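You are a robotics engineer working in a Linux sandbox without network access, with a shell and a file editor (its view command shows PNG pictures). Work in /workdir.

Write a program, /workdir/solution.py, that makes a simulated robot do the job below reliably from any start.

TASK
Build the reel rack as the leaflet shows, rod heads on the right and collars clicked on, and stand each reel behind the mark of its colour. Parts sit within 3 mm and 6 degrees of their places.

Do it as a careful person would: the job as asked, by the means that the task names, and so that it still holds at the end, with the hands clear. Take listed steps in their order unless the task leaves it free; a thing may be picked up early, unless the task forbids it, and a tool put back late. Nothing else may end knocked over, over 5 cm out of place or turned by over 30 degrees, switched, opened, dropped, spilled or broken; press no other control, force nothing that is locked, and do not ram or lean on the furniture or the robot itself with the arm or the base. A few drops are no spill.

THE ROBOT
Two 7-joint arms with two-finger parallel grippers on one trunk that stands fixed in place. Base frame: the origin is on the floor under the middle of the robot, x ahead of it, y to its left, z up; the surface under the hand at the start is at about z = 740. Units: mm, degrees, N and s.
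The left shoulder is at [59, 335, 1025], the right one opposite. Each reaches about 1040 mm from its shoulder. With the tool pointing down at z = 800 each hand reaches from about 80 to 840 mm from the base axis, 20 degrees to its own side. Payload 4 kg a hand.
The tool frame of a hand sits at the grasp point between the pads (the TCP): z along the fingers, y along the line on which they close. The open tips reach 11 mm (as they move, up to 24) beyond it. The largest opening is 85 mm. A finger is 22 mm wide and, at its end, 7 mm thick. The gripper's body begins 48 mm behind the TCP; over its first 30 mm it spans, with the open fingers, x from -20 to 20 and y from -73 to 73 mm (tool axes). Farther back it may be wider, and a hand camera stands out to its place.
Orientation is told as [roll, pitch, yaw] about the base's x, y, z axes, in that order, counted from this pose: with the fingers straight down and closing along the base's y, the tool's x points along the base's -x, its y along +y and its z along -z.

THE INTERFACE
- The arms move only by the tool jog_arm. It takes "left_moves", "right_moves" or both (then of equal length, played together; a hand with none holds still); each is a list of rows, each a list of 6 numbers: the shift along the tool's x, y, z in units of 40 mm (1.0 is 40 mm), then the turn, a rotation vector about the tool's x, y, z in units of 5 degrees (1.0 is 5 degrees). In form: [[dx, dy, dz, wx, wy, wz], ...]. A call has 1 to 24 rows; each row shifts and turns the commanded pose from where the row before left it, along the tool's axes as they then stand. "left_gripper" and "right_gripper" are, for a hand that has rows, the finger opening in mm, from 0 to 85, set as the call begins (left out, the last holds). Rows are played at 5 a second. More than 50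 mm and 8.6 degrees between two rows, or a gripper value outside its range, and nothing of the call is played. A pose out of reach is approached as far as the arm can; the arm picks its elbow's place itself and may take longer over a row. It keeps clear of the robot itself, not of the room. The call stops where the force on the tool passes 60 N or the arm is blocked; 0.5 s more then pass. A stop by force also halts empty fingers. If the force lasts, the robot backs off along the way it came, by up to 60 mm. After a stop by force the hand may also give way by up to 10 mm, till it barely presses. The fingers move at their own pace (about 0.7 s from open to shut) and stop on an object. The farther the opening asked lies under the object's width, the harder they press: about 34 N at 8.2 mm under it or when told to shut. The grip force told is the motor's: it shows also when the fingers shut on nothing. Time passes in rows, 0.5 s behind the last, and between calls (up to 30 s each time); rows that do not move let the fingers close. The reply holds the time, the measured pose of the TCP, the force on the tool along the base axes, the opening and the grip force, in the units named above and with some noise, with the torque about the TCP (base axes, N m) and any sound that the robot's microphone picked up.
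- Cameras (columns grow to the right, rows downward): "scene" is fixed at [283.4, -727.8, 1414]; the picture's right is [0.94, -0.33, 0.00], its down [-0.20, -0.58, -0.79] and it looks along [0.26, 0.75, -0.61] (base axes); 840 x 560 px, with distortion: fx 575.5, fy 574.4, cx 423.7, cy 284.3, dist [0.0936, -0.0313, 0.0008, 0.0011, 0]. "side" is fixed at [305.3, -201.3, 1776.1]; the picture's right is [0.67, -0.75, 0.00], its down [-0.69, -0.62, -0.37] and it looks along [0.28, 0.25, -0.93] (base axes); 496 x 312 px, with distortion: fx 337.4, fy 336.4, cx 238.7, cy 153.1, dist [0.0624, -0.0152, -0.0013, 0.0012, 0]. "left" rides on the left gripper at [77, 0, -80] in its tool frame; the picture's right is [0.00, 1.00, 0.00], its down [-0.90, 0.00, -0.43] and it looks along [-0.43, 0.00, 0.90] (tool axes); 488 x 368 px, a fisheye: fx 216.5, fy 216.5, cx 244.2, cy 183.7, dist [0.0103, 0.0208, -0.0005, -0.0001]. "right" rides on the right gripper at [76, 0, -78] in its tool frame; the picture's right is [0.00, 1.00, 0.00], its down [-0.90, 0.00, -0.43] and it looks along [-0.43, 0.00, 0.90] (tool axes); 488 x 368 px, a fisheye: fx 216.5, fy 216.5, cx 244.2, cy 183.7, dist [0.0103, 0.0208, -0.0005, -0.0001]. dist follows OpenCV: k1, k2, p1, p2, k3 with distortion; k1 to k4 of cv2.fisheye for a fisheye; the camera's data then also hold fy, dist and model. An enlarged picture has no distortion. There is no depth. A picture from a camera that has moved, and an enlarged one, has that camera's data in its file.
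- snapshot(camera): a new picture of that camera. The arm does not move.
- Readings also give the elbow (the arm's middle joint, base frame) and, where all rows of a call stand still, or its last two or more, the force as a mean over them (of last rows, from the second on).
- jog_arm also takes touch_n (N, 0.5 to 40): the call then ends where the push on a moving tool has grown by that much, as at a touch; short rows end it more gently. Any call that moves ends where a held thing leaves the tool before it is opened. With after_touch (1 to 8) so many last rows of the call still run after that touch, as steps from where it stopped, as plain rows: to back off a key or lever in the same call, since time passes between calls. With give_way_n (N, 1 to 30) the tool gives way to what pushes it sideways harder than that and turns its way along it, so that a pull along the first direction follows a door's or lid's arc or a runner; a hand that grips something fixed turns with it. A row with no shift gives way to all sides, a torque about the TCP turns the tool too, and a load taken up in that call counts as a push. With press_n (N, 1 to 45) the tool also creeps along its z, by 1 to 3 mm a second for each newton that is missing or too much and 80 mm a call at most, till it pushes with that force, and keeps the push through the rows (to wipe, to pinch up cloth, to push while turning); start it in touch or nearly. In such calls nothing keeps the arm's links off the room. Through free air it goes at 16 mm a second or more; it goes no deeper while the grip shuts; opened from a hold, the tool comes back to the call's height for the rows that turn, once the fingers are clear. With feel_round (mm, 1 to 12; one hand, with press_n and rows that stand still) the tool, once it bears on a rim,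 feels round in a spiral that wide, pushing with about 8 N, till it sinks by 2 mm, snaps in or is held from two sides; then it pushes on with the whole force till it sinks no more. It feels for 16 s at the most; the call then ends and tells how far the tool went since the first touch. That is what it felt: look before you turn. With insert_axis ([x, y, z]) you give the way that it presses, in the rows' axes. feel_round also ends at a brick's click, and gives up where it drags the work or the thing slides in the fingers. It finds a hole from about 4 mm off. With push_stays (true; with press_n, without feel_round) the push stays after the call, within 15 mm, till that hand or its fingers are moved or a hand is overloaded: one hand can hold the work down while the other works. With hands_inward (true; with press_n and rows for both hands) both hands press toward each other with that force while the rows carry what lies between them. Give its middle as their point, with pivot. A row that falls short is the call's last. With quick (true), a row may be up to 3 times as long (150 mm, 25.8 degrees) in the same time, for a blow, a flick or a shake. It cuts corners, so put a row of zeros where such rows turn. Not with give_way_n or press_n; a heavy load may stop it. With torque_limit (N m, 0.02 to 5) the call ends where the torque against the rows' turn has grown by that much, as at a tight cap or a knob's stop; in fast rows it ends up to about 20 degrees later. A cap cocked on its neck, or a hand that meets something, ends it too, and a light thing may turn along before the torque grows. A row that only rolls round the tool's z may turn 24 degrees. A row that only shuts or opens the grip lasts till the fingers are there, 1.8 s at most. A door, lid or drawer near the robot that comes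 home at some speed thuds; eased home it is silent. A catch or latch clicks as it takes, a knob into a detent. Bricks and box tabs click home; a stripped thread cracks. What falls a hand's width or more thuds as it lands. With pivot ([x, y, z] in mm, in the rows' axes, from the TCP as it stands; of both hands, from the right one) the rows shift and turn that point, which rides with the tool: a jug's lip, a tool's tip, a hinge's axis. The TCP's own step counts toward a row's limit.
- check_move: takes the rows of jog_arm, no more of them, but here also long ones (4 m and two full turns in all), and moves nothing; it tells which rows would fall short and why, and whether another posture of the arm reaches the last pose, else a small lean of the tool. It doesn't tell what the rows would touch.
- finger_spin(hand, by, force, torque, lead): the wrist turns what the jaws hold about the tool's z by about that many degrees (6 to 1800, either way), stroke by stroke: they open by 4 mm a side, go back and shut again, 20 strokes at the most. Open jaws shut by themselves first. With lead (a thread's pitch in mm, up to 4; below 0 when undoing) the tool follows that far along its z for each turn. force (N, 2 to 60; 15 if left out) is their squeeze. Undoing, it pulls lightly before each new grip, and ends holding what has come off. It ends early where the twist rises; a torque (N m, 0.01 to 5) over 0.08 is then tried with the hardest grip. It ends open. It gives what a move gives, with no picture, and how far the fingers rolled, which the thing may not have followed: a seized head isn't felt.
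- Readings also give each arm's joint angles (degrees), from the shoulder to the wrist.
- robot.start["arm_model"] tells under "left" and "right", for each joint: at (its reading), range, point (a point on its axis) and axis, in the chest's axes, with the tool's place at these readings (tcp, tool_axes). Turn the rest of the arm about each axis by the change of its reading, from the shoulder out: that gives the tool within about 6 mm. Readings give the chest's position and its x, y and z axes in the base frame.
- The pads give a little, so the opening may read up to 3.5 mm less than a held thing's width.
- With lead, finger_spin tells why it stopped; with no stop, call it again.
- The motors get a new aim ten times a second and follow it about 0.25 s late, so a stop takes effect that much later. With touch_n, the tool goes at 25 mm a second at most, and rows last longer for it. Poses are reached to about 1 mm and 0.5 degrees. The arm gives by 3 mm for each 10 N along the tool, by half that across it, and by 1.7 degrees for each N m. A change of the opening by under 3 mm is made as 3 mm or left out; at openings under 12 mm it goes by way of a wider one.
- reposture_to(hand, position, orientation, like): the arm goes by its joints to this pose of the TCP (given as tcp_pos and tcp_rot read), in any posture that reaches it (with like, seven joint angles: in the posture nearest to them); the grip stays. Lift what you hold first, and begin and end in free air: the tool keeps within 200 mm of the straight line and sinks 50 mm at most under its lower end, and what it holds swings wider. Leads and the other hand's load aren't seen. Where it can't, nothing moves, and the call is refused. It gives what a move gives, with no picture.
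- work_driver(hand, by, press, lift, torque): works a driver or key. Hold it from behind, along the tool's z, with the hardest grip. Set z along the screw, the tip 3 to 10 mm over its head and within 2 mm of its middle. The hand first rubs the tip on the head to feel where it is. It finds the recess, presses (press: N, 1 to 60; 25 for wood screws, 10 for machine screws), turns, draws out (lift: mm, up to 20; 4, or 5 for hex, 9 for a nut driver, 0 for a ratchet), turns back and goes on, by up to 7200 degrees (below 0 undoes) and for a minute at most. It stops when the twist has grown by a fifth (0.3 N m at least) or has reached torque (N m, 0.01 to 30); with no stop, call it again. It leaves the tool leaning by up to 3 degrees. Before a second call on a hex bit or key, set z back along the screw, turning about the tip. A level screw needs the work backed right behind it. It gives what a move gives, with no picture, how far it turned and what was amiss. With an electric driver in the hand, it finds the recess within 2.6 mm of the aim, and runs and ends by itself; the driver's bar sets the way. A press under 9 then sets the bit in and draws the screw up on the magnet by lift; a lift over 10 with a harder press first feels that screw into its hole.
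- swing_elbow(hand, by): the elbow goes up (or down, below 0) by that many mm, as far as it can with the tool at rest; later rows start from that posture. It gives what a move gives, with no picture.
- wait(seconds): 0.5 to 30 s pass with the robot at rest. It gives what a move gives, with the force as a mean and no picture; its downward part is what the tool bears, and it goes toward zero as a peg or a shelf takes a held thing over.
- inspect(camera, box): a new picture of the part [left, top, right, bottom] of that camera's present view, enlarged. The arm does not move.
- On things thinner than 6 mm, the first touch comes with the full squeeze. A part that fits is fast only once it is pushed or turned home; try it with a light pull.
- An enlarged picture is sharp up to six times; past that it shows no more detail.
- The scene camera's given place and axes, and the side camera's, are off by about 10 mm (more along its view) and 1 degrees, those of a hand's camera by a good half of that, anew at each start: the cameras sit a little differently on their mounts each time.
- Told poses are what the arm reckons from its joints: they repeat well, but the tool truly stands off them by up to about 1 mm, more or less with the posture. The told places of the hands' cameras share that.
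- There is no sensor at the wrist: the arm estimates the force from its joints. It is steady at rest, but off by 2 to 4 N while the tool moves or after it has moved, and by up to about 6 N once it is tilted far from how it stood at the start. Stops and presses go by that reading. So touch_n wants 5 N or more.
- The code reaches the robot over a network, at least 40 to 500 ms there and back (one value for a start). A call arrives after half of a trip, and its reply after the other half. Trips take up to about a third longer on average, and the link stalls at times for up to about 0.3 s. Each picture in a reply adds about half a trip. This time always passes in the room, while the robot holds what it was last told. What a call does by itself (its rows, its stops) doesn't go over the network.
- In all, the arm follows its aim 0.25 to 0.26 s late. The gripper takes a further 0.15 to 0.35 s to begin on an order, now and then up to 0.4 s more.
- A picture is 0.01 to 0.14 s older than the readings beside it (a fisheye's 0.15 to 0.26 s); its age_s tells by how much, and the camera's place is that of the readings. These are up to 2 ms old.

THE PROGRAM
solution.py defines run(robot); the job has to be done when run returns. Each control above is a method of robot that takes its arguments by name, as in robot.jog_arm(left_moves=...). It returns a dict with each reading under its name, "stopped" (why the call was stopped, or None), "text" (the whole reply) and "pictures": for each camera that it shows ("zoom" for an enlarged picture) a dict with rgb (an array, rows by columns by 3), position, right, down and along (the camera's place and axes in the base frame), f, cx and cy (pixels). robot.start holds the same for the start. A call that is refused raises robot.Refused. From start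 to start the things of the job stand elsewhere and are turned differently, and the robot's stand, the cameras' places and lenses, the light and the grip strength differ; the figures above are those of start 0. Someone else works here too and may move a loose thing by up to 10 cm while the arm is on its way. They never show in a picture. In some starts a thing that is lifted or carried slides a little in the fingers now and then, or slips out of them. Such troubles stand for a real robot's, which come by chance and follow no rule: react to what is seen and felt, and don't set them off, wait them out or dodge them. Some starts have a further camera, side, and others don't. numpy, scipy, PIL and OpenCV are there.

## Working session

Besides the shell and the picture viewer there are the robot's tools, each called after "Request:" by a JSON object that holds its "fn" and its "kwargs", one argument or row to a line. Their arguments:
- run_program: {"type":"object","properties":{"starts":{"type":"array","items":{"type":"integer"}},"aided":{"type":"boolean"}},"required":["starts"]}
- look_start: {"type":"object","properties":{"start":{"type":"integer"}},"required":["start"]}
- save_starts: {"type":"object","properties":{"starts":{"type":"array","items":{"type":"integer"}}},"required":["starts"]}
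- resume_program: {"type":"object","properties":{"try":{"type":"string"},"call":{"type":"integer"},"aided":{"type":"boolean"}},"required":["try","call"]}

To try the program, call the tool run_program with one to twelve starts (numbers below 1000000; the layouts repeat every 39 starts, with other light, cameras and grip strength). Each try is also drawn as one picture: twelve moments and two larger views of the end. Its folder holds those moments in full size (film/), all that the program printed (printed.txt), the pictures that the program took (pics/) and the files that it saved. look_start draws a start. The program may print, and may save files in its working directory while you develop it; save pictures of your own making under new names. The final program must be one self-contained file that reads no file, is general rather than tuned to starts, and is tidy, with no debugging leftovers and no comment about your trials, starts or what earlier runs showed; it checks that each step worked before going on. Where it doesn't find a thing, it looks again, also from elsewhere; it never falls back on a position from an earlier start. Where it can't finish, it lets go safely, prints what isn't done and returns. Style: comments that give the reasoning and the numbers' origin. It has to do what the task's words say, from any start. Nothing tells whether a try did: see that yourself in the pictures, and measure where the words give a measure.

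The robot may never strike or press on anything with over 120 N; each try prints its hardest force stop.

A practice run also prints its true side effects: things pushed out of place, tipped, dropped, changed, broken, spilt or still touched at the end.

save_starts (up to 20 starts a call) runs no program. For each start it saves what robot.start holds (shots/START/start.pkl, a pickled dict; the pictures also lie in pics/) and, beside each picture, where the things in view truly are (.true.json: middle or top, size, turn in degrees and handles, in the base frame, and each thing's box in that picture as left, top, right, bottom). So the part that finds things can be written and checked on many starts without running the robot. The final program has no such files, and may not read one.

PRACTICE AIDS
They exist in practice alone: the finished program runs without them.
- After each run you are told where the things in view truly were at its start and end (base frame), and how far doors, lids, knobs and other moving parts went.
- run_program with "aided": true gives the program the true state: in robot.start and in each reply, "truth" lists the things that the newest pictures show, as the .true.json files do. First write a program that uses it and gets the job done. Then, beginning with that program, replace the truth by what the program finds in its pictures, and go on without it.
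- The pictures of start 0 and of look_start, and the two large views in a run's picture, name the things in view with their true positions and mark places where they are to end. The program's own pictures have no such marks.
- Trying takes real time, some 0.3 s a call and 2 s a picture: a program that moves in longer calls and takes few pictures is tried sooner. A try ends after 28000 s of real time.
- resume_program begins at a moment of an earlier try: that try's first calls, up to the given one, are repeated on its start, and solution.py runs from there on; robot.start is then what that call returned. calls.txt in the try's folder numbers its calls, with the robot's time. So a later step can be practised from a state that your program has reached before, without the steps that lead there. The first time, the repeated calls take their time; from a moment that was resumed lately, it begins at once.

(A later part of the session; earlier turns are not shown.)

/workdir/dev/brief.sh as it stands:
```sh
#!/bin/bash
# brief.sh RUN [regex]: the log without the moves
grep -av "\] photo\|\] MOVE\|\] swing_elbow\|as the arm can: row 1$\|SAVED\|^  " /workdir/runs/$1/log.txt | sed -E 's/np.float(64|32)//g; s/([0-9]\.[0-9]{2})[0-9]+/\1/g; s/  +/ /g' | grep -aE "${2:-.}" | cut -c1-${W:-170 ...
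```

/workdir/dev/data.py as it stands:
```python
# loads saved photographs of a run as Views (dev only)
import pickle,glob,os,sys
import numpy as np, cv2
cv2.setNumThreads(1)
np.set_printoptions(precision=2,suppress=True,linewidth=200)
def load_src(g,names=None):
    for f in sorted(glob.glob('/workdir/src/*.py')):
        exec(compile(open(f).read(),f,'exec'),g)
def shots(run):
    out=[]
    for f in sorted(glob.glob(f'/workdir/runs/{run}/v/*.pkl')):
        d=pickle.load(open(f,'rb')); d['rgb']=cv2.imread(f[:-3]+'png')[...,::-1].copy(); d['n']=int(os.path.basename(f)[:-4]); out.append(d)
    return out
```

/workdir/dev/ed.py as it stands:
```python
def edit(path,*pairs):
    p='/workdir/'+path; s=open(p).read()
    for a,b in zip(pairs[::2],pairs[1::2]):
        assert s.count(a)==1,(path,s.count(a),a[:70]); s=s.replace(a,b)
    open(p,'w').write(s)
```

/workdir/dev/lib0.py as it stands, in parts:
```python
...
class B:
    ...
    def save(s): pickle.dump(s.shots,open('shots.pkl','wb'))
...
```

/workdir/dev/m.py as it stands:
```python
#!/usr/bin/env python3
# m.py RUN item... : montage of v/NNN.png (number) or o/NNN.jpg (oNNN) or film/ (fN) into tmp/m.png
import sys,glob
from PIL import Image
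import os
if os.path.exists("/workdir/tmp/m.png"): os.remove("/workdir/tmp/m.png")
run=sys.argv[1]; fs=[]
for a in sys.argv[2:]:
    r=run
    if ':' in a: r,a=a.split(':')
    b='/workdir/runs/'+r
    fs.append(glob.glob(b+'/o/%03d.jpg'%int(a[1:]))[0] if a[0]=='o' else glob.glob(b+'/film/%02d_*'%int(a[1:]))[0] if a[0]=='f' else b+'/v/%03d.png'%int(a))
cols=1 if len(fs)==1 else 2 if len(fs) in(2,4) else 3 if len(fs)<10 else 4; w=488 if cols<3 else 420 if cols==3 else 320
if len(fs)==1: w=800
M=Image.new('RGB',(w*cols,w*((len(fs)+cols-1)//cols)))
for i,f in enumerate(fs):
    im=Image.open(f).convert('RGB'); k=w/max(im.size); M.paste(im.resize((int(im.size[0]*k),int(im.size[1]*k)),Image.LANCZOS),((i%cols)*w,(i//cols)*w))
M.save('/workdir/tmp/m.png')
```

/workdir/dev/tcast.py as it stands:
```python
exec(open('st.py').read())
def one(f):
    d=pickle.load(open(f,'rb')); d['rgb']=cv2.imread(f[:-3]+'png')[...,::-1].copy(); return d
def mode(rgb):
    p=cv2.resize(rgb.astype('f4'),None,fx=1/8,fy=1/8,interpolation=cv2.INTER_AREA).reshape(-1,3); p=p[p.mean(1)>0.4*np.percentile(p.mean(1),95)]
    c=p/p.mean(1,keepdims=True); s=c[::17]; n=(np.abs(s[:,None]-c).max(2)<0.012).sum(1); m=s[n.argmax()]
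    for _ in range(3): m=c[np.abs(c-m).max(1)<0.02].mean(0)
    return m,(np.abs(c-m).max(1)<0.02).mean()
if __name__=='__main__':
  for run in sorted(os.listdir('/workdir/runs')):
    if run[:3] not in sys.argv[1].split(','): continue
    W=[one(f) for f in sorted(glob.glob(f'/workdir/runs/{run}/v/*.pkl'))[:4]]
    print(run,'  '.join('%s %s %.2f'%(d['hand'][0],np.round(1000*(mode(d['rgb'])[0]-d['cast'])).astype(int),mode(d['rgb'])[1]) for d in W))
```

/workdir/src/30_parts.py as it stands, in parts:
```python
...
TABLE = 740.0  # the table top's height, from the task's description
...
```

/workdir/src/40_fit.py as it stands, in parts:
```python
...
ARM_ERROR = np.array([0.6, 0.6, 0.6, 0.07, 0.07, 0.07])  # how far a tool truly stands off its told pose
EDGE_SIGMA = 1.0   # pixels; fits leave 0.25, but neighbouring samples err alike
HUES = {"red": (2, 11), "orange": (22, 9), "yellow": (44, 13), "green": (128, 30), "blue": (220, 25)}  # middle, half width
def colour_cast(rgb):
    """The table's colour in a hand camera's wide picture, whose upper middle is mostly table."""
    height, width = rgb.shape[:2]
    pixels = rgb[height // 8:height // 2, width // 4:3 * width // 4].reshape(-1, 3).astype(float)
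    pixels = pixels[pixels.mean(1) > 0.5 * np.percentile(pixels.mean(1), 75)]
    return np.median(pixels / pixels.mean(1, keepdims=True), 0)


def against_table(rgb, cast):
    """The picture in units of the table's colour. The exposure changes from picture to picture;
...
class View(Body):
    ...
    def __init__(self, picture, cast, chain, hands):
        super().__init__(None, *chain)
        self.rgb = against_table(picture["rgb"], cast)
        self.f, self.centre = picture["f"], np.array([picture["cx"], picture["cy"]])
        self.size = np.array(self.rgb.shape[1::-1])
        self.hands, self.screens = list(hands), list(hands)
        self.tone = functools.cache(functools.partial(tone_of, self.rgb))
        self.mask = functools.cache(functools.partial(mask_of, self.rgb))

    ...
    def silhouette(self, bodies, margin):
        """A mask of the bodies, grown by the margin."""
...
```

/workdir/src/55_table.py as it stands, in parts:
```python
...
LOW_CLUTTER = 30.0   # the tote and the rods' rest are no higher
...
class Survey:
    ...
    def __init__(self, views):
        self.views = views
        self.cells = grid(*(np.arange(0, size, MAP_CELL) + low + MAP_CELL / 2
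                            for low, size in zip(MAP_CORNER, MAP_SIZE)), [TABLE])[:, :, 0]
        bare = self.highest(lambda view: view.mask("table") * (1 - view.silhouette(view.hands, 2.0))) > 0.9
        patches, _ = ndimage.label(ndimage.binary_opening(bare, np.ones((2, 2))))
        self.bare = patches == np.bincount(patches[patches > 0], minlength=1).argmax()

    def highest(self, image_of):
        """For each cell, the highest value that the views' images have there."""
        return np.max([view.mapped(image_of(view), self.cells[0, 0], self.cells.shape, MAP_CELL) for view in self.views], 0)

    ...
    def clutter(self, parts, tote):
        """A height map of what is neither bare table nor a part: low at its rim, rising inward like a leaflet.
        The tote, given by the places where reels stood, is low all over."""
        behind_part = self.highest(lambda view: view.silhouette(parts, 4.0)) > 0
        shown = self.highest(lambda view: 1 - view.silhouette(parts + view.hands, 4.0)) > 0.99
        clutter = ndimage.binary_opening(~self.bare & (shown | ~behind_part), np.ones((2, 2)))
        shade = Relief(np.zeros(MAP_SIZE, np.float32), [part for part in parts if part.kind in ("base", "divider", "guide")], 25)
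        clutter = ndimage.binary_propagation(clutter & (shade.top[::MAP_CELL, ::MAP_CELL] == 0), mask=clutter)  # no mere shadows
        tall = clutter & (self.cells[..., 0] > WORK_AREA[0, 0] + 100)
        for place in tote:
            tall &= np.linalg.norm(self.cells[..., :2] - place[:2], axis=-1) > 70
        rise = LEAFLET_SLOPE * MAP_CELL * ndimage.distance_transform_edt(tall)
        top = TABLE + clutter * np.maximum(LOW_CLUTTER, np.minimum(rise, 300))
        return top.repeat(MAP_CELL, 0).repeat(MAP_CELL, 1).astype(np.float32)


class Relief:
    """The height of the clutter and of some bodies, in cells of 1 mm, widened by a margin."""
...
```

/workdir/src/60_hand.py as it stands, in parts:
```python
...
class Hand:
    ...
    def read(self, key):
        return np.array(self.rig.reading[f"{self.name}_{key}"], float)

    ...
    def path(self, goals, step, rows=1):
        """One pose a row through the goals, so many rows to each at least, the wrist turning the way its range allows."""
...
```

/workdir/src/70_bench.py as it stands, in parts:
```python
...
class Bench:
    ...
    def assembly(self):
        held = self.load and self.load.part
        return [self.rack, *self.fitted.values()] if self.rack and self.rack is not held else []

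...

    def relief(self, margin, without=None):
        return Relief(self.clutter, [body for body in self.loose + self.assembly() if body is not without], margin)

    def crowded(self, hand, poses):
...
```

```bash
cd /workdir; python3 dev/m.py 023_start50 0 1 2 3; cat dev/hooks.py; cat dev/tk.py; cat dev/test_survey.py; python3 - <<'E'
import cv2,glob,numpy as np
from PIL import Image
import os
rows=[]
for r in sorted(glob.glob('/workdir/runs/*')):
    for h in ('left','right'):
        f=r+'/pics/000_%s.png'%h
        if os.path.exists(f):
            im=cv2.imread(f); H,W=im.shape[:2]; p=im[H//8:H//2,W//4:3*W//4].reshape(-1,3)
            rows.append((np.mean(p.max(1)>=254),np.median(p,0)[::-1],os.path.basename(r),h))
seen=set()
for r in sorted(rows,key=lambda r:-r[0]):
    k=(r[2].split('_')[1],r[3])
    if k in seen: continue
    seen.add(k)
    if len(seen)<14: print(r)
print(len(seen))
E
```

```text
# ---- development hooks (never part of the final file) ----
import pickle as _pk, time as _tm, os as _os, traceback as _tb, sys as _sys, glob as _gl
_os.environ['OMP_NUM_THREADS']='1'; cv2.setNumThreads(1)
np.set_printoptions(precision=2,suppress=True,linewidth=200)
_log=open('log.txt','w',buffering=1); _state=dict(n=0,truth={},rig=None,pic=None,tr=None)
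def LOG(*a):
    r=_state['rig']; print('[%d %.0fs]'%(_state['n'],r.reading.get('t',0) if r else 0),*a,file=_log)
_call=Rig.call
def _where():
    f=_sys._getframe(2); names=[]
    while f and f.f_code.co_name!='run':
        if f.f_code.co_name not in('play','move','attempt','_photo2','photograph','look','<lambda>','<listcomp>','_fa2'): names.append(f.f_code.co_name)
        f=f.f_back
    return '/'.join(names[:2][::-1])
def _call2(self,control,**k):
    _state['rig']=self; r=_call(self,control,**k); _state['n']+=1
    if control=='inspect': _state['pic']=r['pictures']['zoom']; _state['tr']=r.get('truth')
    else:
        hs=[h for h in('left','right') if h+'_moves' in k or k.get('hand')==h] or ['left','right']
        LOG('MOVE' if control=='jog_arm' else control,_where(),' '.join('%s=%s'%(a.replace('left_','').replace('right_',''),len(b) if 'moves' in a else b) for a,b in k.items()),*['%s %s %s F%s g%.1f/%.0f q%s'%(h[0],r[h+'_tcp_pos'],r[h+'_tcp_rot'],r[h+'_force'],r[h+'_finger_gap'],r[h+'_grasp_force'],[round(x) for x in r[h+'_joint angles']]) for h in hs if h+'_tcp_pos' in r],
            (r['stopped'] or '')[:140])
        for l in r['text'].split('\n'):
            if l and not l.startswith(('chest','t:','stopped','truth','left joints','right joints',*[h+'_'+k for h in('left','right') for k in('tcp','force','moment','finger','grasp','joint','elbow','mean')])): LOG('TEXT',l)
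    return r
Rig.call=_call2
_photo=Hand.photograph
def _photo2(self,*a,**k):
    v=_photo(self,*a,**k)
    tag='/'.join(_sys._getframe(i).f_code.co_name for i in (3,2,1)); v.n=_state['n']
    d=dict(_state['pic'],tool=v.chain[0].T.copy(),mount=self.mount.T.copy(),cast=self.cast,gap=self.gap,hand=self.name,tag=tag,truth=_state['tr'],other=(self.rig.other(self).T,self.rig.other(self).gap))
    j=_state.get('job')
    if j is not None:
        d['rack']=j.rack.T if j.rack else None; d['load']=(j.load.kind,j.load.hand.name,j.load.T) if j.load else None; d['fitted']=list(j.fitted)
    d.pop('rgb'); _os.makedirs('v',exist_ok=True); _pk.dump(d,open('v/%03d.pkl'%_state['n'],'wb')); cv2.imwrite('v/%03d.png'%_state['n'],_state['pic']['rgb'][...,::-1])
    LOG('photo',self.name,tag,'f=%d'%d['f']); return v
Hand.photograph=_photo2
def TRUE(word,near):
    tr=[t for t in (_state['tr'] or []) if word in t['name']]
    t=min(tr,key=lambda t:np.linalg.norm(t['centre']-near),default=None)
    return t and (t['centre'],t.get('yaw'),t.get('tilt'))
def DRAW(views,bodies):
    for v in views:
        im=(255*np.clip(v.rgb/1.5,0,1)**.7).astype('u1')[...,::-1].copy()
        for b in bodies:
            _,px,n,_=visible_edges(v,b); _,_,m,c,sc=match_edges(v,b,1.0)
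            for p,mm,cc,s in zip(px,m,c,sc): cv2.circle(im,(int(p[0]),int(p[1])),1,(0,255,0) if cc>.2 and abs(mm)<max(1.5,.5*s) else (255,0,255),-1)
        _os.makedirs('o',exist_ok=True); cv2.imwrite('o/%03d.jpg'%v.n,im)
_ag=agreement
def agreement(view,body,tolerance=0.5):
    a=_ag(view,body,tolerance)
    if tolerance>1: LOG('second look',getattr(body,'kind',''),'%.2f'%a)
    return a
def _named():
    g=globals(); t={('class',k):v for k,v in g.items() if isinstance(v,type) and v.__module__==Job.__module__}
    t.update({('shape',k):v for k,v in SHAPES.items()})
    t.update({('lie',k,i):l for k,v in LIES.items() for i,l in enumerate(v)})
    t.update({('deliv',k):v for k,v in AS_DELIVERED.items() if v not in LIES[k]})
    t.update({('grip',k,i):l for k,v in GRIPS.items() for i,l in enumerate(v)})
    t.update({('ogrip',k,i):l for k,v in OTHER_GRIPS.items() for i,l in enumerate(v)})
    t.update({('seat',s.name):s for s in SEATS})
    return t
def SAVE(job,name=''):
    ids={id(v):k for k,v in _named().items()}; ids[id(job.rig.robot)]=('robot',)
    class P(_pk.Pickler):
        def persistent_id(self,o): return ids.get(id(o))
    _os.makedirs('st',exist_ok=True)
    with open('st/%03d_t%.1f.pkl'%(_state['n'],job.rig.reading['t']),'wb') as f:
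        c=job.clutter; job.clutter=c[::MAP_CELL,::MAP_CELL].copy(); P(f).dump(dict(job=job,n=_state['n'])); job.clutter=c
    LOG('=====',name,'cpu %.0f'%_tm.process_time(),'rss',__import__('resource').getrusage(0).ru_maxrss//1024)
def RESUME(robot):
    """the state named in /workdir/tmp/resume_START (a path), if this is a resumed try"""
    if 'arm_model' in robot.start and robot.start['t']==0: return None
    path=open('/workdir/tmp/resume_%s'%_os.getcwd().split('start')[-1]).read().strip()
    t=_named(); t[('robot',)]=robot
    class U(_pk.Unpickler):
        def persistent_load(self,k): return t[k]
    d=U(open(path,'rb')).load(); job=d['job']; _state['n']=d['n']; _state['rig']=job.rig
    job.clutter=job.clutter.repeat(MAP_CELL,0).repeat(MAP_CELL,1)
    if not hasattr(job,'tote'): job.tote=[p.middle for p in job.loose if p.kind in COLOURS]
    LOG('RESUMED',path,'t then',job.rig.reading['t'],'now',robot.start.get('t'))
    return job
# dev toolkit: loads src pieces
import sys; sys.path.insert(0,'/workdir/dev')
from data import *
from PIL import Image, ImageDraw
load_src(globals()); PIXEL_CENTRE=0.5
def casts(start):
    st=pickle.load(open(f'/workdir/shots/{start}/start.pkl','rb')); return {h:colour_cast(st['pictures'][h]['rgb']) for h in('left','right')}
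def view_of(d,mount=None,cast=None,sigma=None):
    tool=Link(d['tool'],sigma); v=View(d,d['cast'] if cast is None else cast,[tool,mount or Link(d['mount'])],[Body(make_hand(round(d['gap']),False),tool),Body(make_hand(round(d['other'][1])),Link(d['other'][0]))]); v.d=d; return v
def tool_of(r,h): return pose(r[h+'_tcp_pos'],Rotation.from_euler('xyz',r[h+'_tcp_rot'],degrees=True).as_matrix()@POINT_DOWN)
def cam_of(p):
    u,_,vt=np.linalg.svd(np.c_[p['right'],p['down'],p['along']]); return pose(p['position'],u@vt)
def overlay(view,bodies,k=2,gamma=0.7):
    im=Image.fromarray((255*(np.clip(view.rgb/1.5,0,1))**gamma).astype('u1')).resize((view.size[0]*k,view.size[1]*k),Image.BICUBIC); D=ImageDraw.Draw(im)
    for b in bodies:
        _,px,n,_=visible_edges(view,b); _,_,m,c,sc=match_edges(view,b,1.0)
        for p,mm,cc,s in zip((px+0.5-PIXEL_CENTRE)*k,m,c,sc):
            D.ellipse([p[0]-1,p[1]-1,p[0]+1,p[1]+1],fill=(0,255,0) if cc>.2 and abs(mm)<max(1.5,.5*s) else (255,0,255))
    return im
def mont(ims,cols,w=None):
    w=w or ims[0].size[0]; h=int(w*ims[0].size[1]/ims[0].size[0]); M=Image.new('RGB',(cols*w,h*((len(ims)+cols-1)//cols)))
    for i,a in enumerate(ims): M.paste(a.resize((w,h),Image.LANCZOS),((i%cols)*w,(i//cols)*h))
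    return M
def fit_params(make,par,free,pairs_of,iters=4,reach=1.0):
    """alternating Gauss-Newton on shape parameters, with the links marginalised"""
    for it in range(iters):
        sh=make(par); pairs=pairs_of(sh); sc=fit(pairs,(reach,max(.6,reach*.6)))
        links=list({id(l):l for p in pairs for b in p for l in b.chain if l.sigma is not None}.values()); ix={id(l):6*i for i,l in enumerate(links)}
        n=6*len(links); Js=[];ms=[];ws=[]
        shs=[]
        for k in free:
            q=dict(par); q[k]+=1e-3; shs.append(make(q))
        for v,b in pairs:
            pts,rates,m,c,s=match_edges(v,b,reach)
            J=np.zeros((len(pts),n+len(free)))
            for sg,mv in((1,b),(-1,v)):
                for l,mo in mv.motions(pts): J[:,ix[id(l)]:ix[id(l)]+6]+=sg*np.einsum('nij,nj->ni',mo,rates)
            key=[k for k in sh if sh[k] is b.shape] if isinstance(sh,dict) else [None]
            if key and len(pts):
                from scipy.spatial import cKDTree
                loc=apply(inv(b.T),pts)
                for i,s2 in enumerate(shs):
                    s2=s2[key[0]] if key[0] is not None else s2
                    d,j=cKDTree(s2.samples[:,:3]).query(loc)
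                    dd=np.where(d[:,None]<0.02,(s2.samples[j,:3]-loc)/1e-3,0)
                    J[:,n+i]=((dd@b.T[:3,:3].T)*rates).sum(1)
            Js.append(J);ms.append(m);ws.append(c/(1+(m/np.maximum(1,.3*reach*s))**2)**2)
        J=np.vstack(Js);m=np.concatenate(ms);w=np.concatenate(ws)
        st=np.r_[np.concatenate([l.sigma for l in links])**-2.,[1/9.]*len(free)]
        dr=np.r_[np.concatenate([twist(inv(l.first)@l.T) for l in links]),[0]*len(free)]
        H=J.T*w@J+np.diag(st); x=np.linalg.solve(H,J.T@(w*m)-st*dr); sd=np.sqrt(np.diag(np.linalg.inv(H)))[n:]
        for l in links: l.T=l.T@from_twist(x[ix[id(l)]:ix[id(l)]+6])
        for i,k in enumerate(free): par[k]+=x[n+i]
    print('rms px %.2f'%np.sqrt((w*m*m).sum()/w.sum()),'agree',np.round(sc,2))
    print(' '.join('%s=%.2f(%.2f)'%(k,par[k],s) for k,s in zip(free,sd)))
    return pairs
np.set_printoptions(precision=2,suppress=True,linewidth=200)
exec(open('/workdir/dev/tk.py').read())
import time,json
def LOG(*a): pass
for run in sys.argv[1:]:
    S=shots(run); M={d['hand']:Link(d['mount']) for d in S}
    W=[d for d in S if 'wide' in d['tag']]; last=max(d['n'] for d in S if 'calibrate' in d['tag']); W=[d for d in W if d['n']<last]
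    W=W[-8:] if len(W)>4 else W
    V=[view_of(d,M[d['hand']]) for d in W]
    tr={(t['name'],tuple(t['centre'])):t for d in W for t in d['truth']}.values()
    t0=time.process_time(); B=find_base(V,WORK_AREA); B=Part(B.lie,level((*B.T[:2,3],TABLE),heading(B.T[:3,0])))
    b=Bench.__new__(Bench); b.rack=B; b.load=None; b.fitted={}; b.disturbed=set(KIT) if os.environ.get('ALL') else set(); b.survey(V)
    def err(p): return min([np.linalg.norm(p.middle-t['centre']) for t in tr if p.kind in t['name']]+[999])
    miss=[t['name'] for t in tr if any(k in t['name'] for k in(' reel','steel','divider','guide','collar')) and min(np.linalg.norm(p.middle-t['centre']) for p in b.loose)>8]
    print(run,'%.0fs'%(time.process_time()-t0),'miss',miss,'bad',[(p.kind,*p.middle[:2].round().astype(int).tolist()) for p in b.loose if err(p)>8 and not(p.kind=='collar' and p.middle[1]>320)],
      ' '.join('%s%.0f/%.0f'%(p.kind[:2],100*p.merit,err(p)) for p in b.loose if err(p)<=8),flush=True)
    if os.environ.get('NEXT'):
      T=Survey(V)
      for k in KIT:
        f=find(list(dict.fromkeys([AS_DELIVERED[k]]+LIES[k])),V,WORK_AREA,KIT[k]+5); print('   false',k,[(p.lie.steps,*p.middle[:2].round().astype(int).tolist(),round(float(p.merit),2)) for p in f if err(p)>8][:3])
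import resource; print('rss',resource.getrusage(0).ru_maxrss//1024)
(np.float64(0.9192504157757186), array([255., 255., 255.]), '023_start50', 'right')
(np.float64(0.2990912330719886), array([232., 232., 246.]), '018_start20', 'right')
(np.float64(0.17281420765027322), array([205., 218., 234.]), '022_start44', 'left')
(np.float64(0.1429080541696365), array([217., 220., 226.]), '019_start52', 'right')
(np.float64(0.12835590401520552), array([220., 208., 206.]), '007_start25', 'right')
(np.float64(0.12716797339035402), array([224., 225., 229.]), '006_start6', 'right')
(np.float64(0.08933238298883345), array([210., 203., 196.]), '015_start10', 'right')
(np.float64(0.08841173675457353), array([204., 201., 207.]), '023_start49', 'right')
(np.float64(0.08603587550487052), array([207., 204., 202.]), '007_start14', 'right')
(np.float64(0.07721549061534806), array([194., 196., 199.]), '023_start55', 'right')
(np.float64(0.07525540508434307), array([194., 203., 216.]), '017_start16', 'right')
(np.float64(0.07457234497505345), array([201., 199., 199.]), '015_start8', 'right')
(np.float64(0.06777144214777857), array([189., 194., 210.]), '013_start3', 'left')
86Traceback (most recent call last):
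  File "/workdir/dev/m.py", line 17, in <module>
    im=Image.open(f).convert('RGB'); k=w/max(im.size); M.paste(im.resize((int(im.size[0]*k),int(im.size[1]*k)),Image.LANCZOS),((i%cols)*w,(i//cols)*w))
       ~~~~~~~~~~^^^
    fp = builtins.open(filename, "rb")
FileNotFoundError: [Errno 2] No such file or directory: '/workdir/runs/023_start50/v/000.png'
```

View /workdir/tmp/m.png

```text
The path /workdir/tmp/m.png does not exist. Please provide a valid path.
```

```bash
cd /workdir; ls runs/023_start50/v | head -30; python3 - <<'E'
from PIL import Image
import glob
fs=['runs/023_start50/pics/000_left.png','runs/023_start50/pics/000_right.png']+sorted(glob.glob('runs/023_start50/v/*.png'))[:4]
M=Image.new('RGB',(1320,880))
for i,f in enumerate(fs):
    im=Image.open(f).convert('RGB'); k=440/max(im.size); M.paste(im.resize((int(im.size[0]*k),int(im.size[1]*k))),((i%3)*440,(i//3)*440))
M.save('tmp/m.png')
E
```

```text
003.pkl
003.png
004.pkl
004.png
006.pkl
006.png
007.pkl
007.png
010.pkl
010.png
012.pkl
012.png
014.pkl
014.png
018.pkl
018.png
020.pkl
020.png
022.pkl
022.png
024.pkl
024.png
027.pkl
027.png
037.pkl
037.png
041.pkl
041.png
044.pkl
044.png
```

View /workdir/tmp/m.png

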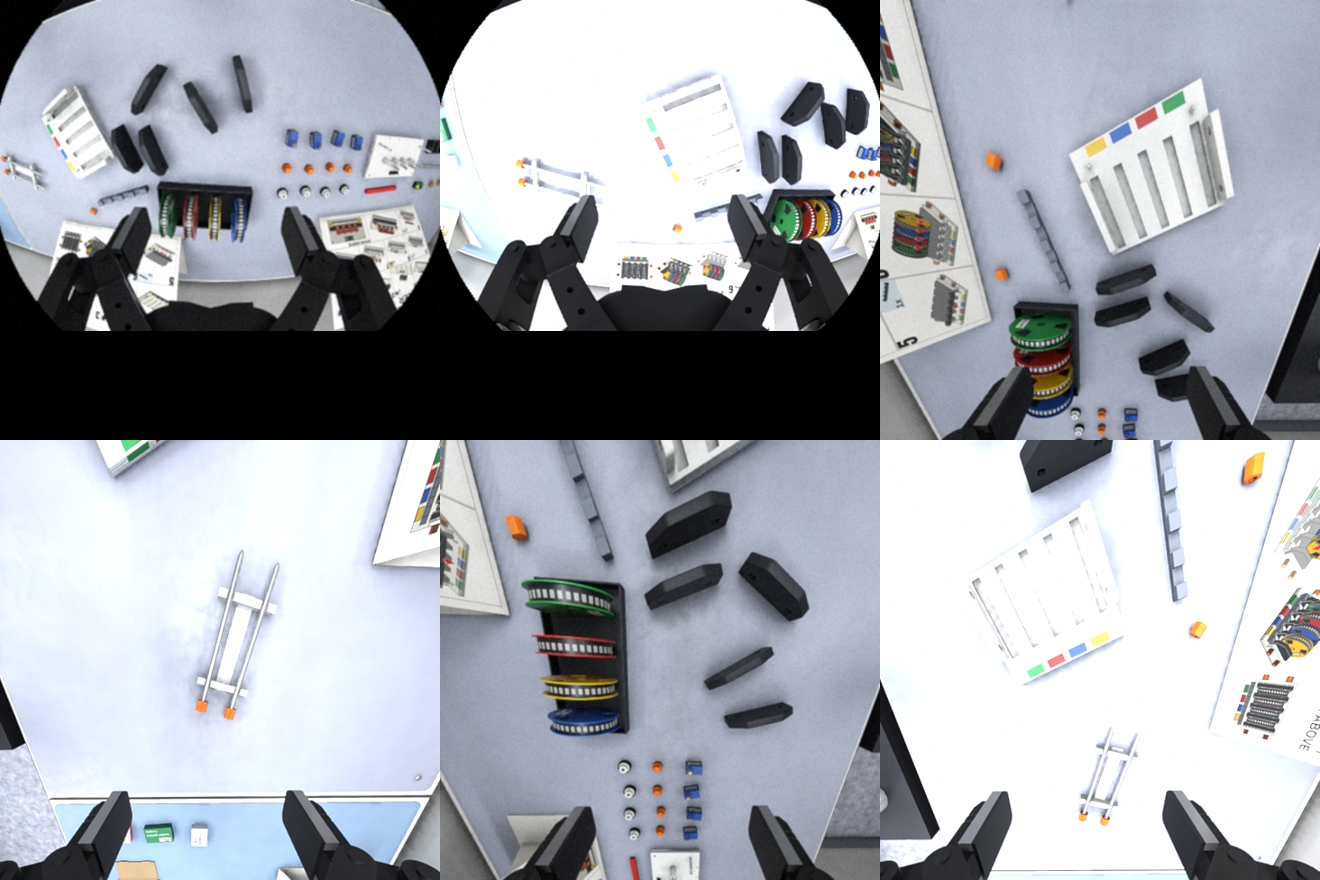

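Request:
{"fn": "save_starts", "kwargs": {
  "starts": [390,391,392,393,394,395,396,397,398,399,400,401,402,403,404,405,406,407,408,409]
}}

```text
shots/390: start.pkl, pics/000_scene.true.json, pics/000_right.true.json, pics/000_left.true.json, pics/000_side.true.json
shots/391: start.pkl, pics/000_scene.true.json, pics/000_right.true.json, pics/000_left.true.json, pics/000_side.true.json
shots/392: start.pkl, pics/000_scene.true.json, pics/000_right.true.json, pics/000_left.true.json, pics/000_side.true.json
shots/393: start.pkl, pics/000_scene.true.json, pics/000_right.true.json, pics/000_left.true.json, pics/000_side.true.json
shots/394: start.pkl, pics/000_scene.true.json, pics/000_right.true.json, pics/000_left.true.json, pics/000_side.true.json
shots/395: start.pkl, pics/000_scene.true.json, pics/000_right.true.json, pics/000_left.true.json, pics/000_side.true.json
shots/396: start.pkl, pics/000_scene.true.json, pics/000_right.true.json, pics/000_left.true.json, pics/000_side.true.json
shots/397: start.pkl, pics/000_scene.true.json, pics/000_right.true.json, pics/000_left.true.json, pics/000_side.true.json
shots/398: start.pkl, pics/000_scene.true.json, pics/000_right.true.json, pics/000_left.true.json, pics/000_side.true.json
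shots/399: start.pkl, pics/000_scene.true.json, pics/000_right.true.json, pics/000_left.true.json, pics/000_side.true.json
shots/400: start.pkl, pics/000_scene.true.json, pics/000_right.true.json, pics/000_left.true.json, pics/000_side.true.json
shots/401: start.pkl, pics/000_scene.true.json, pics/000_right.true.json, pics/000_left.true.json, pics/000_side.true.json
shots/402: start.pkl, pics/000_scene.true.json, pics/000_right.true.json, pics/000_left.true.json, pics/000_side.true.json
shots/403: start.pkl, pics/000_scene.true.json, pics/000_right.true.json, pics/000_left.true.json, pics/000_side.true.json
shots/404: start.pkl, pics/000_scene.true.json, pics/000_right.true.json, pics/000_left.true.json, pics/000_side.true.json
shots/405: start.pkl, pics/000_scene.true.json, pics/000_right.true.json, pics/000_left.true.json, pics/000_side.true.json
shots/406: start.pkl, pics/000_scene.true.json, pics/000_right.true.json, pics/000_left.true.json, pics/000_side.true.json
shots/407: start.pkl, pics/000_scene.true.json, pics/000_right.true.json, pics/000_left.true.json, pics/000_side.true.json
shots/408: start.pkl, pics/000_scene.true.json, pics/000_right.true.json, pics/000_left.true.json, pics/000_side.true.json
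shots/409: start.pkl, pics/000_scene.true.json, pics/000_right.true.json, pics/000_left.true.json, pics/000_side.true.json
```

```bash
cd /workdir; ls shots | wc -l; du -sh shots runs; df -h . | tail -1
```

```text
46
195M	shots
6.6G	runs
/dev/vda        252G  8.2G   73G  11% /
```

```bash
cd /workdir; cat > dev/expo.py <<'E'
import cv2,glob,numpy as np,os,sys
rows=[]
for r in sorted(glob.glob('/workdir/shots/*'))+sorted(glob.glob('/workdir/runs/*')):
    for h in ('left','right'):
        f=r+'/pics/000_%s.png'%h
        if os.path.exists(f):
            im=cv2.imread(f); H,W=im.shape[:2]; p=im[H//8:H//2,W//4:3*W//4].reshape(-1,3)
            rows.append((os.path.basename(r).split('start')[-1],h,round(float(np.mean(p.max(1)>=254)),2),np.median(p,0)[::-1].astype(int).tolist()))
rows=list({r[:2]:r for r in rows}.values()); rows.sort(key=lambda r:-np.mean(r[3]))
print(len(rows)); [print(r) for r in rows[:10]+rows[-5:]]
for h in('left','right'): print(h,np.percentile([np.mean(r[3]) for r in rows if r[1]==h],[0,5,25,50,75,95,100]))
E
python3 dev/expo.py; cat shots/390/pics/000_left.json; cat runs/023_start50/pics/000_right.json
```

```text
126
('50', 'right', 0.92, [255, 255, 255])
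('395', 'right', 0.49, [253, 251, 251])
('20', 'right', 0.3, [232, 232, 246])
('6', 'right', 0.13, [224, 225, 229])
('52', 'right', 0.14, [217, 220, 226])
('393', 'right', 0.13, [211, 219, 228])
('44', 'left', 0.17, [205, 218, 234])
('23', 'left', 0.01, [218, 208, 214])
('25', 'right', 0.13, [220, 208, 206])
('391', 'left', 0.0, [205, 210, 218])
('41', 'left', 0.0, [139, 150, 163])
('13', 'left', 0.0, [152, 141, 136])
('0', 'left', 0.0, [135, 135, 143])
('48', 'left', 0.0, [136, 132, 135])
('398', 'left', 0.0, [122, 120, 125])
left [122.33333333 143.76666667 161.         175.         189.5
 207.93333333 219.        ]
right [150.66666667 167.53333333 180.66666667 189.33333333 203.33333333
 225.5        255.        ]
{"position": [434.5, 284.2, 1071.0], "right": [-0.0034, 1.0, 0.0008], "down": [0.9023, 0.0027, 0.4309], "along": [0.4309, 0.0022, -0.9023], "f": 216.5, "cx": 244.2, "cy": 183.7, "fy": 216.5, "dist": [0.0103, 0.0208, -0.0005, -0.0001], "model": "fisheye", "age_s": 0.175}{"position": [378.1, -62.0, 1080.4], "right": [0.0003, 1.0, -0.0014], "down": [0.9032, 0.0003, 0.4292], "along": [0.4292, -0.0013, -0.9032], "f": 216.5, "cx": 244.2, "cy": 183.7, "fy": 216.5, "dist": [0.0103, 0.0208, -0.0005, -0.0001], "model": "fisheye", "age_s": 0.2}
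```

```bash
cd /workdir/dev; cat > t50.py <<'E'
exec(open('tcast.py').read().split("if __name__")[0])
def cast2(rgb):
    h,w=rgb.shape[:2]; out=[]
    for reg in (rgb[h//8:h//2,w//4:3*w//4],rgb[:h//2],):
        p=reg.reshape(-1,3).astype(float); p=p[(p.mean(1)>0.5*np.percentile(p.mean(1),75))&(p.max(1)<250)]
        out.append(np.median(p/p.mean(1,keepdims=True),0).round(3))
    return out
np.set_printoptions(precision=3)
for f in ['runs/023_start50','shots/395','shots/20','shots/6','shots/393','shots/0']:
    rgb=cv2.imread(f'/workdir/{f}/pics/000_right.png')[...,::-1]; print(f,colour_cast(rgb),cast2(rgb))
for f in sorted(glob.glob('/workdir/runs/023_start50/v/*.pkl'))[:60]:
    d=one(f)
    if d['hand']=='right':
        rgb=d['rgb']; p=rgb.reshape(-1,3).astype(float); cl=(p.max(1)>=253).mean(); q=p[(p.max(1)<250)&(p.mean(1)>170)]
        print(f[-7:-4],d['tag'][-30:],'clipped %.2f'%cl,np.median(q/q.mean(1,keepdims=True),0),np.percentile(p.mean(1),[25,50,75]))
E
python3 t50.py; python3 - <<'E'
import cv2,glob,numpy as np,pickle
out=[]
for r in sorted(glob.glob('/workdir/runs/0[12]*')):
    fs=sorted(glob.glob(r+'/v/*.png'))[:4]
    if fs and fs[0].endswith(('003.png','002.png')):
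        out.append((r.split('/')[-1],[round(float((cv2.imread(f).max(2)>=253).mean()),2) for f in fs]))
out.sort(key=lambda o:-max(o[1])); [print(o) for o in out[:12]]
E
```

```text
runs/023_start50 [1. 1. 1.] [array([0.963, 0.99 , 1.039]), array([0.946, 0.978, 1.076])]
shots/395 [1.001 0.997 1.   ] [array([1.004, 0.993, 1.003]), array([1.002, 0.993, 1.005])]
shots/20 [0.98  0.984 1.037] [array([0.979, 0.982, 1.039]), array([0.976, 0.982, 1.042])]
shots/6 [0.989 0.995 1.017] [array([0.989, 0.994, 1.017]), array([0.988, 0.994, 1.019])]
shots/393 [0.959 0.997 1.044] [array([0.958, 0.997, 1.046]), array([0.954, 0.996, 1.051])]
shots/0 [0.95  0.983 1.069] [array([0.949, 0.982, 1.069]), array([0.948, 0.982, 1.071])]
004 calibrate/wide_views/_photo2 clipped 0.74 [0.945 0.98  1.078] [227.667 244.    250.   ]
007 calibrate/wide_views/_photo2 clipped 0.80 [0.979 0.993 1.022] [251.667 254.667 255.   ]
010 build/calibrate/_photo2 clipped 0.27 [0.942 0.977 1.082] [189.667 217.    235.667]
012 build/calibrate/_photo2 clipped 0.31 [0.942 0.976 1.083] [200.667 225.    238.   ]
014 build/calibrate/_photo2 clipped 0.26 [0.941 0.976 1.083] [178.333 205.667 248.   ]
052 watch/look/_photo2 clipped 0.62 [0.993 1.003 1.004] [144.333 251.    255.   ]
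064 fill/look/_photo2 clipped 0.29 [0.944 0.976 1.08 ] [181.    218.333 238.333]
079 watch/look/_photo2 clipped 0.60 [0.989 1.002 1.008] [148. 248. 255.]
088 fill/look/_photo2 clipped 0.52 [0.989 1.    1.009] [ 68.333 237.667 254.   ]
103 watch/look/_photo2 clipped 0.61 [0.987 1.    1.011] [147. 254. 255.]
115 fill/look/_photo2 clipped 0.52 [0.993 1.003 1.005] [ 55.667 242.333 255.   ]
130 watch/look/_photo2 clipped 0.43 [0.968 0.991 1.04 ] [107.333 218.667 254.333]
142 fill/look/_photo2 clipped 0.30 [0.977 0.997 1.026] [ 43.333 176.333 244.   ]
156 watch/look/_photo2 clipped 0.40 [0.943 0.978 1.08 ] [ 97.333 214.333 252.667]
168 fill/look/_photo2 clipped 0.31 [0.946 0.979 1.077] [ 60.667 195.333 243.667]
174 recover/wide_views/_photo2 clipped 0.70 [0.947 0.98  1.074] [224.    244.667 251.667]
177 recover/wide_views/_photo2 clipped 0.76 [0.957 0.985 1.057] [237. 254. 255.]
184 watch/look/_photo2 clipped 0.53 [0.945 0.979 1.077] [ 74.    238.    254.667]
187 watch/look/_photo2 clipped 0.82 [0.955 0.981 1.064] [253.333 254.667 255.   ]
191 watch/look/_photo2 clipped 0.71 [0.946 0.979 1.076] [213.667 253.667 255.   ]
198 recover/wide_views/_photo2 clipped 0.80 [0.957 0.989 1.056] [241.    254.333 255.   ]
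201 recover/wide_views/_photo2 clipped 0.68 [0.946 0.978 1.077] [221.333 245.333 252.667]
('023_start50', [0.0, 0.74, 0.0, 0.8])
('018_start20', [0.05, 0.08, 0.0, 0.33])
('017_start16', [0.11, 0.02, 0.0, 0.02])
('015_start8', [0.07, 0.0, 0.0, 0.02])
('018_start25', [0.0, 0.01, 0.0, 0.05])
('023_start51', [0.05, 0.0, 0.0, 0.0])
('013_start3', [0.04, 0.0, 0.0, 0.0])
('014_start3', [0.04, 0.0, 0.0, 0.0])
('016_start13', [0.0, 0.04, 0.0, 0.01])
('016_start3', [0.04, 0.0, 0.0, 0.0])
('017_start14', [0.04, 0.0, 0.0, 0.0])
('017_start18', [0.04, 0.0, 0.0, 0.02])
```

```bash
cd /workdir; cat dev/slips.py; python3 dev/slips.py 14 | tail -60
```

```text
import re,glob,sys,collections
n=collections.Counter(); s=collections.Counter()
for f in sorted(glob.glob('/workdir/runs/0[1-9]*/log.txt')):
    run=f.split('/')[-2]
    if int(run[:3])<int(sys.argv[1]): continue
    L=open(f,errors='ignore').read().split('\n'); grip=[0,0,0]; kind=k=None
    for i,l in enumerate(L):
        m=re.search(r'MOVE pick/set_grip moves=1 gripper=0.0 \w \[(.*?)\]',l)
        if m: grip=eval(m[1]); t0=float(re.match(r'\[\d+ (\d+)s',l)[1]); first=True
        m=re.search(r'\] carry (\w+)',l)
        if m: kind=m[1]; k='reel' if kind in('red','green','blue','yellow') else kind; n[k]+=1
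        if 'left the tool' in l and 'MOVE' in l:
            p=eval(re.search(r'[lr] (\[.*?\])',l)[1]); s[k]+=1
            st=next((x for x in L[i:i+120] if '] study' in x),'')
            st=re.sub(r'np.float64|array| ','',st); m=re.search(r'\]\[(\(.*?\),[\d.]+\))',st)
            if len(sys.argv)<3 or k==sys.argv[2]: print(run,kind,'row',re.search(r'row (\d+)',l)[1],'lift %.0f'%(p[2]-grip[2]),'way %.0f'%((p[0]-grip[0])**2+(p[1]-grip[1])**2)**.5,'at',[round(x) for x in p[:2]],m and m[1])
print(n,s)
014_start0 base row 13 lift 14 way 41 at [427, -82] None
014_start0 divider row 8 lift 49 way 359 at [444, -137] (0,([490.,-137.,787.]),0.99)
014_start6 divider row 5 lift 61 way 1 at [500, 305] (0,([499.,304.,771.]),1.0)
014_start6 yellow row 21 lift 30 way 238 at [601, 10] (0,([612.,55.,791.]),1.0)
015_start12 divider row 7 lift 57 way 21 at [545, 208] (0,([476.,277.,771.]),1.0)
015_start7 rod row 11 lift 23 way 206 at [527, -364] (0,([439.,-310.,742.]),0.79)
016_start0 divider row 18 lift 32 way 232 at [552, 127] (0,([551.,161.,770.]),1.0)
016_start12 divider row 15 lift 32 way 153 at [538, 38] (0,([534.,71.,771.]),1.0)
016_start13 divider row 5 lift 62 way 0 at [511, 99] (0,([509.,98.,771.]),0.99)
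016_start13 collar row 24 lift 17 way 317 at [497, 57] (0,([528.,39.,745.]),1.0)
016_start13 yellow row 12 lift 85 way 382 at [534, -156] (0,([532.,-160.,791.]),1.0)
016_start7 divider row 17 lift 31 way 212 at [534, 70] (0,([533.,104.,771.]),1.0)
016_start7 divider row 11 lift 31 way 111 at [542, -7] (0,([542.,28.,771.]),1.0)
016_start7 green row 12 lift 30 way 97 at [654, 203] (0,([662.,233.,791.]),1.0)
017_start14 collar row 10 lift 18 way 101 at [419, 54] (0,([438.,65.,749.]),1.0)
017_start15 divider row 23 lift 32 way 312 at [526, 158] (0,([529.,193.,771.]),1.0)
018_start20 divider row 22 lift 30 way 192 at [537, -28] (0,([537.,4.,771.]),1.0)
018_start20 divider row 24 lift 32 way 323 at [538, 47] (0,([538.,78.,771.]),1.0)
018_start21 divider row 20 lift 32 way 263 at [541, 72] (0,([542.,106.,771.]),1.0)
019_start23 green row 12 lift 30 way 107 at [670, 124] (0,([686.,152.,791.]),1.0)
019_start42 collar row 16 lift 16 way 190 at [505, 42] (0,([527.,33.,749.]),0.99)
019_start42 blue row 5 lift 58 way 1 at [689, 336] (0,([678.,336.,791.]),1.0)
019_start42 yellow row 13 lift 59 way 444 at [533, -129] (0,([538.,-81.,791.]),1.0)
019_start48 divider row 7 lift 36 way 429 at [544, -148] (0,([542.,-113.,771.]),1.0)
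019_start48 rod row 4 lift 48 way 0 at [728, -341] (0,([727.,-235.,747.]),0.87)
022_start41 base row 24 lift 15 way 31 at [412, -100] None
022_start41 rod row 19 lift 22 way 208 at [408, -440] (0,([454.,-334.,747.]),0.86)
022_start45 collar row 13 lift 18 way 109 at [500, 98] (0,([497.,85.,749.]),1.0)
022_start46 divider row 23 lift 32 way 281 at [541, 13] (0,([531.,46.,771.]),1.0)
022_start46 collar row 11 lift 18 way 118 at [396, 37] (0,([402.,33.,749.]),1.0)
022_start46 blue row 5 lift 58 way 1 at [717, 442] (0,([720.,447.,793.]),1.0)
022_start46 blue row 6 lift 59 way 4 at [715, 446] (1,([725.,484.,773.]),0.99)
022_start48 divider row 22 lift 32 way 285 at [543, -97] (0,([542.,-62.,771.]),1.0)
022_start48 collar row 4 lift 16 way 308 at [499, 139] (0,([497.,146.,749.]),1.0)
022_start48 green row 15 lift 29 way 144 at [689, 66] (0,([700.,111.,793.]),1.0)
022_start48 yellow row 6 lift 61 way 9 at [712, 296] (0,([717.,308.,793.]),1.0)
023_start54 collar row 19 lift 18 way 49 at [456, 69] (0,([453.,78.,749.]),1.0)
023_start54 collar row 4 lift 24 way 64 at [404, 32] (1,([400.,4.,748.]),1.0)
Counter({'divider': 271, 'reel': 168, 'collar': 165, 'rod': 99, 'base': 52, 'guide': 43}) Counter({'divider': 15, 'reel': 10, 'collar': 8, 'rod': 3, 'base': 2})
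```

```bash
cd /workdir; W=230 dev/brief.sh 023_start54 | grep -n -A14 "===== back collar" | cut -c1-230 | head -40; ls runs/023_start54/st | tail -5
```

```text
92:[250 503s] ===== back collar cpu 47 rss 331
93-[253 510s] seam [0.01 0.16]
94-[253 510s] find_again collar merit 1.00 [759.41 100.84 748.66] yaw -61.1 true None
95-[253 510s] grasp left [ 0. 6. -0.] width 20.0
96-[256 513s] second look collar 1.00
97-[258 517s] carry collar via [628.19 101.26] length 260 fall [18. 18. 18. 18. 18. 18.]
98-[267 537s] seam [0.01 0.15]
99-[267 537s] find_again collar merit 1.00 [500.53 98.19 748.66] yaw 0.2 true None
100-[267 537s] grasp left [ 0. 0. -0.] width 20.0
101-[270 540s] second look collar 1.00
102-[272 544s] carry collar via [448.88 65.19] length 112 fall [18. 18. 18. 18. 18. 18. 18. 18. 18. 18. 18. 18. 25.]
103-[273 548s] SETBACK back collar stopped in row 19 (left hand): the held thing left the tool; the commanded pose is now the measured one
104-[284 568s] survey [('green', 0, 727.0, 283.0, 793.0, 0.98), ('red', 0, 742.0, 332.0, 793.0, 0.91), ('blue', 0, 774.0, 428.0, 793.0, 0.82), ('yellow', 0, 758.0, 380.0, 793.0, 0.9), ('guide', 0, 528.0, -184.0, 750.0, 0.93), ('co
105-[289 588s] align [0.96 0.96] [-0.05 0.05 0.19 -0.04 -0.01 0.1 ]
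106-[289 588s] sits back rod [0.75 0.97] [-0.06 -0.02 -0.55 0.05 1.29 -0.63] true None
--
109:[296 608s] ===== back collar cpu 62 rss 331
110-[298 614s] seam [0.14 0. ]
111-[298 614s] find_again collar merit 1.00 [453.03 78.41 748.66] yaw 96.0 true None
112-[298 614s] grasp left [0. 0. 0.] width 20.0
113-[301 617s] second look collar 1.00
114-[303 621s] carry collar via [428.63 52.1 ] length 64 fall [18. 18. 18. 18. 18. 18. 18. 18.]
115-[305 627s] SETBACK back collar stopped in row 4 (left hand): the held thing left the tool; the commanded pose is now the measured one
116-[322 653s] survey [('green', 0, 726.0, 283.0, 793.0, 0.98), ('red', 0, 742.0, 332.0, 793.0, 0.87), ('blue', 0, 774.0, 428.0, 793.0, 0.78), ('yellow', 0, 758.0, 380.0, 793.0, 0.86), ('guide', 0, 528.0, -185.0, 750.0, 0.89), ('c
117-[327 691s] align [0.95 0.97] [-0.12 0.5 0.05 -0.03 0.01 0.08]
118-[327 691s] sits back rod [0.71 0.97] [-0.08 -0.12 -0.73 0.06 0.9 -0.42] true None
119-[327 691s] sits front rod [0.72 0.88] [ 0.07 -0.05 -1.26 -0.02 1.77 -0.52] true None
120-[334 711s] study collar [398.67 4.17 748.34] [(1, array([400., 4., 748.]), 1.0)] true None
121:[334 711s] ===== back collar cpu 94 rss 331
122-[337 722s] seam [0.23 0. ]
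123-[337 722s] find_again collar merit 1.00 [799.33 156.66 748.66] yaw -114.0 true None
124-[337 722s] grasp left [-12. 0. 0.] width 20.0
125-[340 726s] second look collar 1.00
126-[342 730s] carry collar via [647.77 129.04] length 301 fall [18. 18. 18. 18. 18. 18. 18.]
127-[350 744s] seam [0.12 0.01]
128-[350 744s] find_again collar merit 1.00 [503.59 99.15 748.66] yaw 135.5 true None
129-[350 744s] grasp left [0. 0. 0.] width 20.0
130-[353 747s] second look collar 1.00
131-[355 751s] carry collar via [455.89 63.26] length 122 fall [18. 18. 18. 18. 18. 18. 32.]
132-[360 761s] measure back collar [0. 0.95] [1.] slide [-1.86 0.72 -1.74 -0.17 1.14 -0.32] rack [ 0.28 -1.17 0.22 -0. 0.03 -0.15]
425_t925.2.pkl
451_t1004.2.pkl
478_t1085.1.pkl
506_t1168.0.pkl
535_t1254.0.pkl
```

```bash
cd /workdir/dev; cat > p1.py <<'E'
from ed import edit
edit('src/40_fit.py',
'''    """The table's colour in a hand camera's wide picture, whose upper middle is mostly table."""
    height, width = rgb.shape[:2]
    pixels = rgb[height // 8:height // 2, width // 4:3 * width // 4].reshape(-1, 3).astype(float)
    pixels = pixels[pixels.mean(1) > 0.5 * np.percentile(pixels.mean(1), 75)]
''','''    """The table's colour in a hand camera's wide picture, whose upper half is mostly table."""
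    pixels = rgb[:len(rgb) // 2].reshape(-1, 3).astype(float)
    pixels = pixels[(pixels.mean(1) > 0.5 * np.percentile(pixels.mean(1), 75)) & (pixels.max(1) < CLIPPED)]
''',
'''EDGE_SIGMA = 1.0 ''','''CLIPPED = 250      # a pixel so bright has lost its colour
EDGE_SIGMA = 1.0 ''',
'''        self.rgb = against_table(picture["rgb"], cast)
''','''        self.rgb = against_table(picture["rgb"], cast)
        self.glare = picture["rgb"].max(2) >= CLIPPED
        self.glare &= self.glare.mean() > 0.25  # more than the white things make up: the table itself is overexposed
''')
edit('src/55_table.py',
'''        bare = self.highest(lambda view: view.mask("table") * (1 - view.silhouette(view.hands, 2.0))) > 0.9
''','''        bare = self.highest(lambda view: view.mask("table") * (1 - view.silhouette(view.hands, 2.0))) > 0.9
        other = self.highest(lambda view: ~(view.mask("table") | view.glare) * (1 - view.silhouette(view.hands, 2.0))) > 0.1
        bare |= ~other & (self.highest(lambda view: view.glare) > 0)  # glare is table, unless a picture knows better
''',
'''        shown = self.highest(lambda view: 1 - view.silhouette(parts + view.hands, 4.0)) > 0.99
''','''        shown = self.highest(lambda view: ~view.glare * (1 - view.silhouette(parts + view.hands, 4.0))) > 0.99
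''')
edit('src/70_bench.py',
'''    def relief(self, margin, without=None):
        return Relief(self.clutter, [body for body in self.loose + self.assembly() if body is not without], margin)
''','''    def missed(self, part):
        return sum(np.linalg.norm(part.middle - miss) < 15 for miss in self.misses[part.kind])

    def relief(self, margin, without=None):
        """The height of all but one part. Where that one has been given up twice, the low clutter round it
        is taken for shadows, and left to the fingers' touch."""
        doubtful = without is not None and self.missed(without) > 1
        clutter = np.where(self.clutter > TABLE + LOW_CLUTTER, self.clutter, TABLE) if doubtful else self.clutter
        return Relief(clutter, [body for body in self.loose + self.assembly() if body is not without], margin)
''')
E
grep -n "relief(" ../src/*.py
```

```text
../src/70_bench.py:31:    def relief(self, margin, without=None):
../src/70_bench.py:47:        lack = HEADROOM - self.relief(8).clearance(swept(line, make_hand(round(max(hand.gap, gap))).skin))
../src/70_bench.py:71:        load, hand, relief = self.load, self.load.hand, self.relief(8)
../src/70_bench.py:113:        target, mount, relief, choices = (points.min(0) + points.max(0)) / 2, hand.mount.T, self.relief(15), []
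../src/75_handle.py:17:        reliefs = [self.relief(margin, without=part) for margin in (0, 2, 5)]
../src/75_handle.py:61:            lack = HEADROOM - self.relief(8).clearance(apply(hover, make_hand(85).skin))
../src/75_handle.py:99:        relief = choices and self.relief(5, without=load.part)
../src/80_job.py:111:        relief = self.relief(45, without=part)
../src/80_job.py:164:        goal, relief = self.seat_tool(load, seat, seat.standoff), self.relief(8)
```

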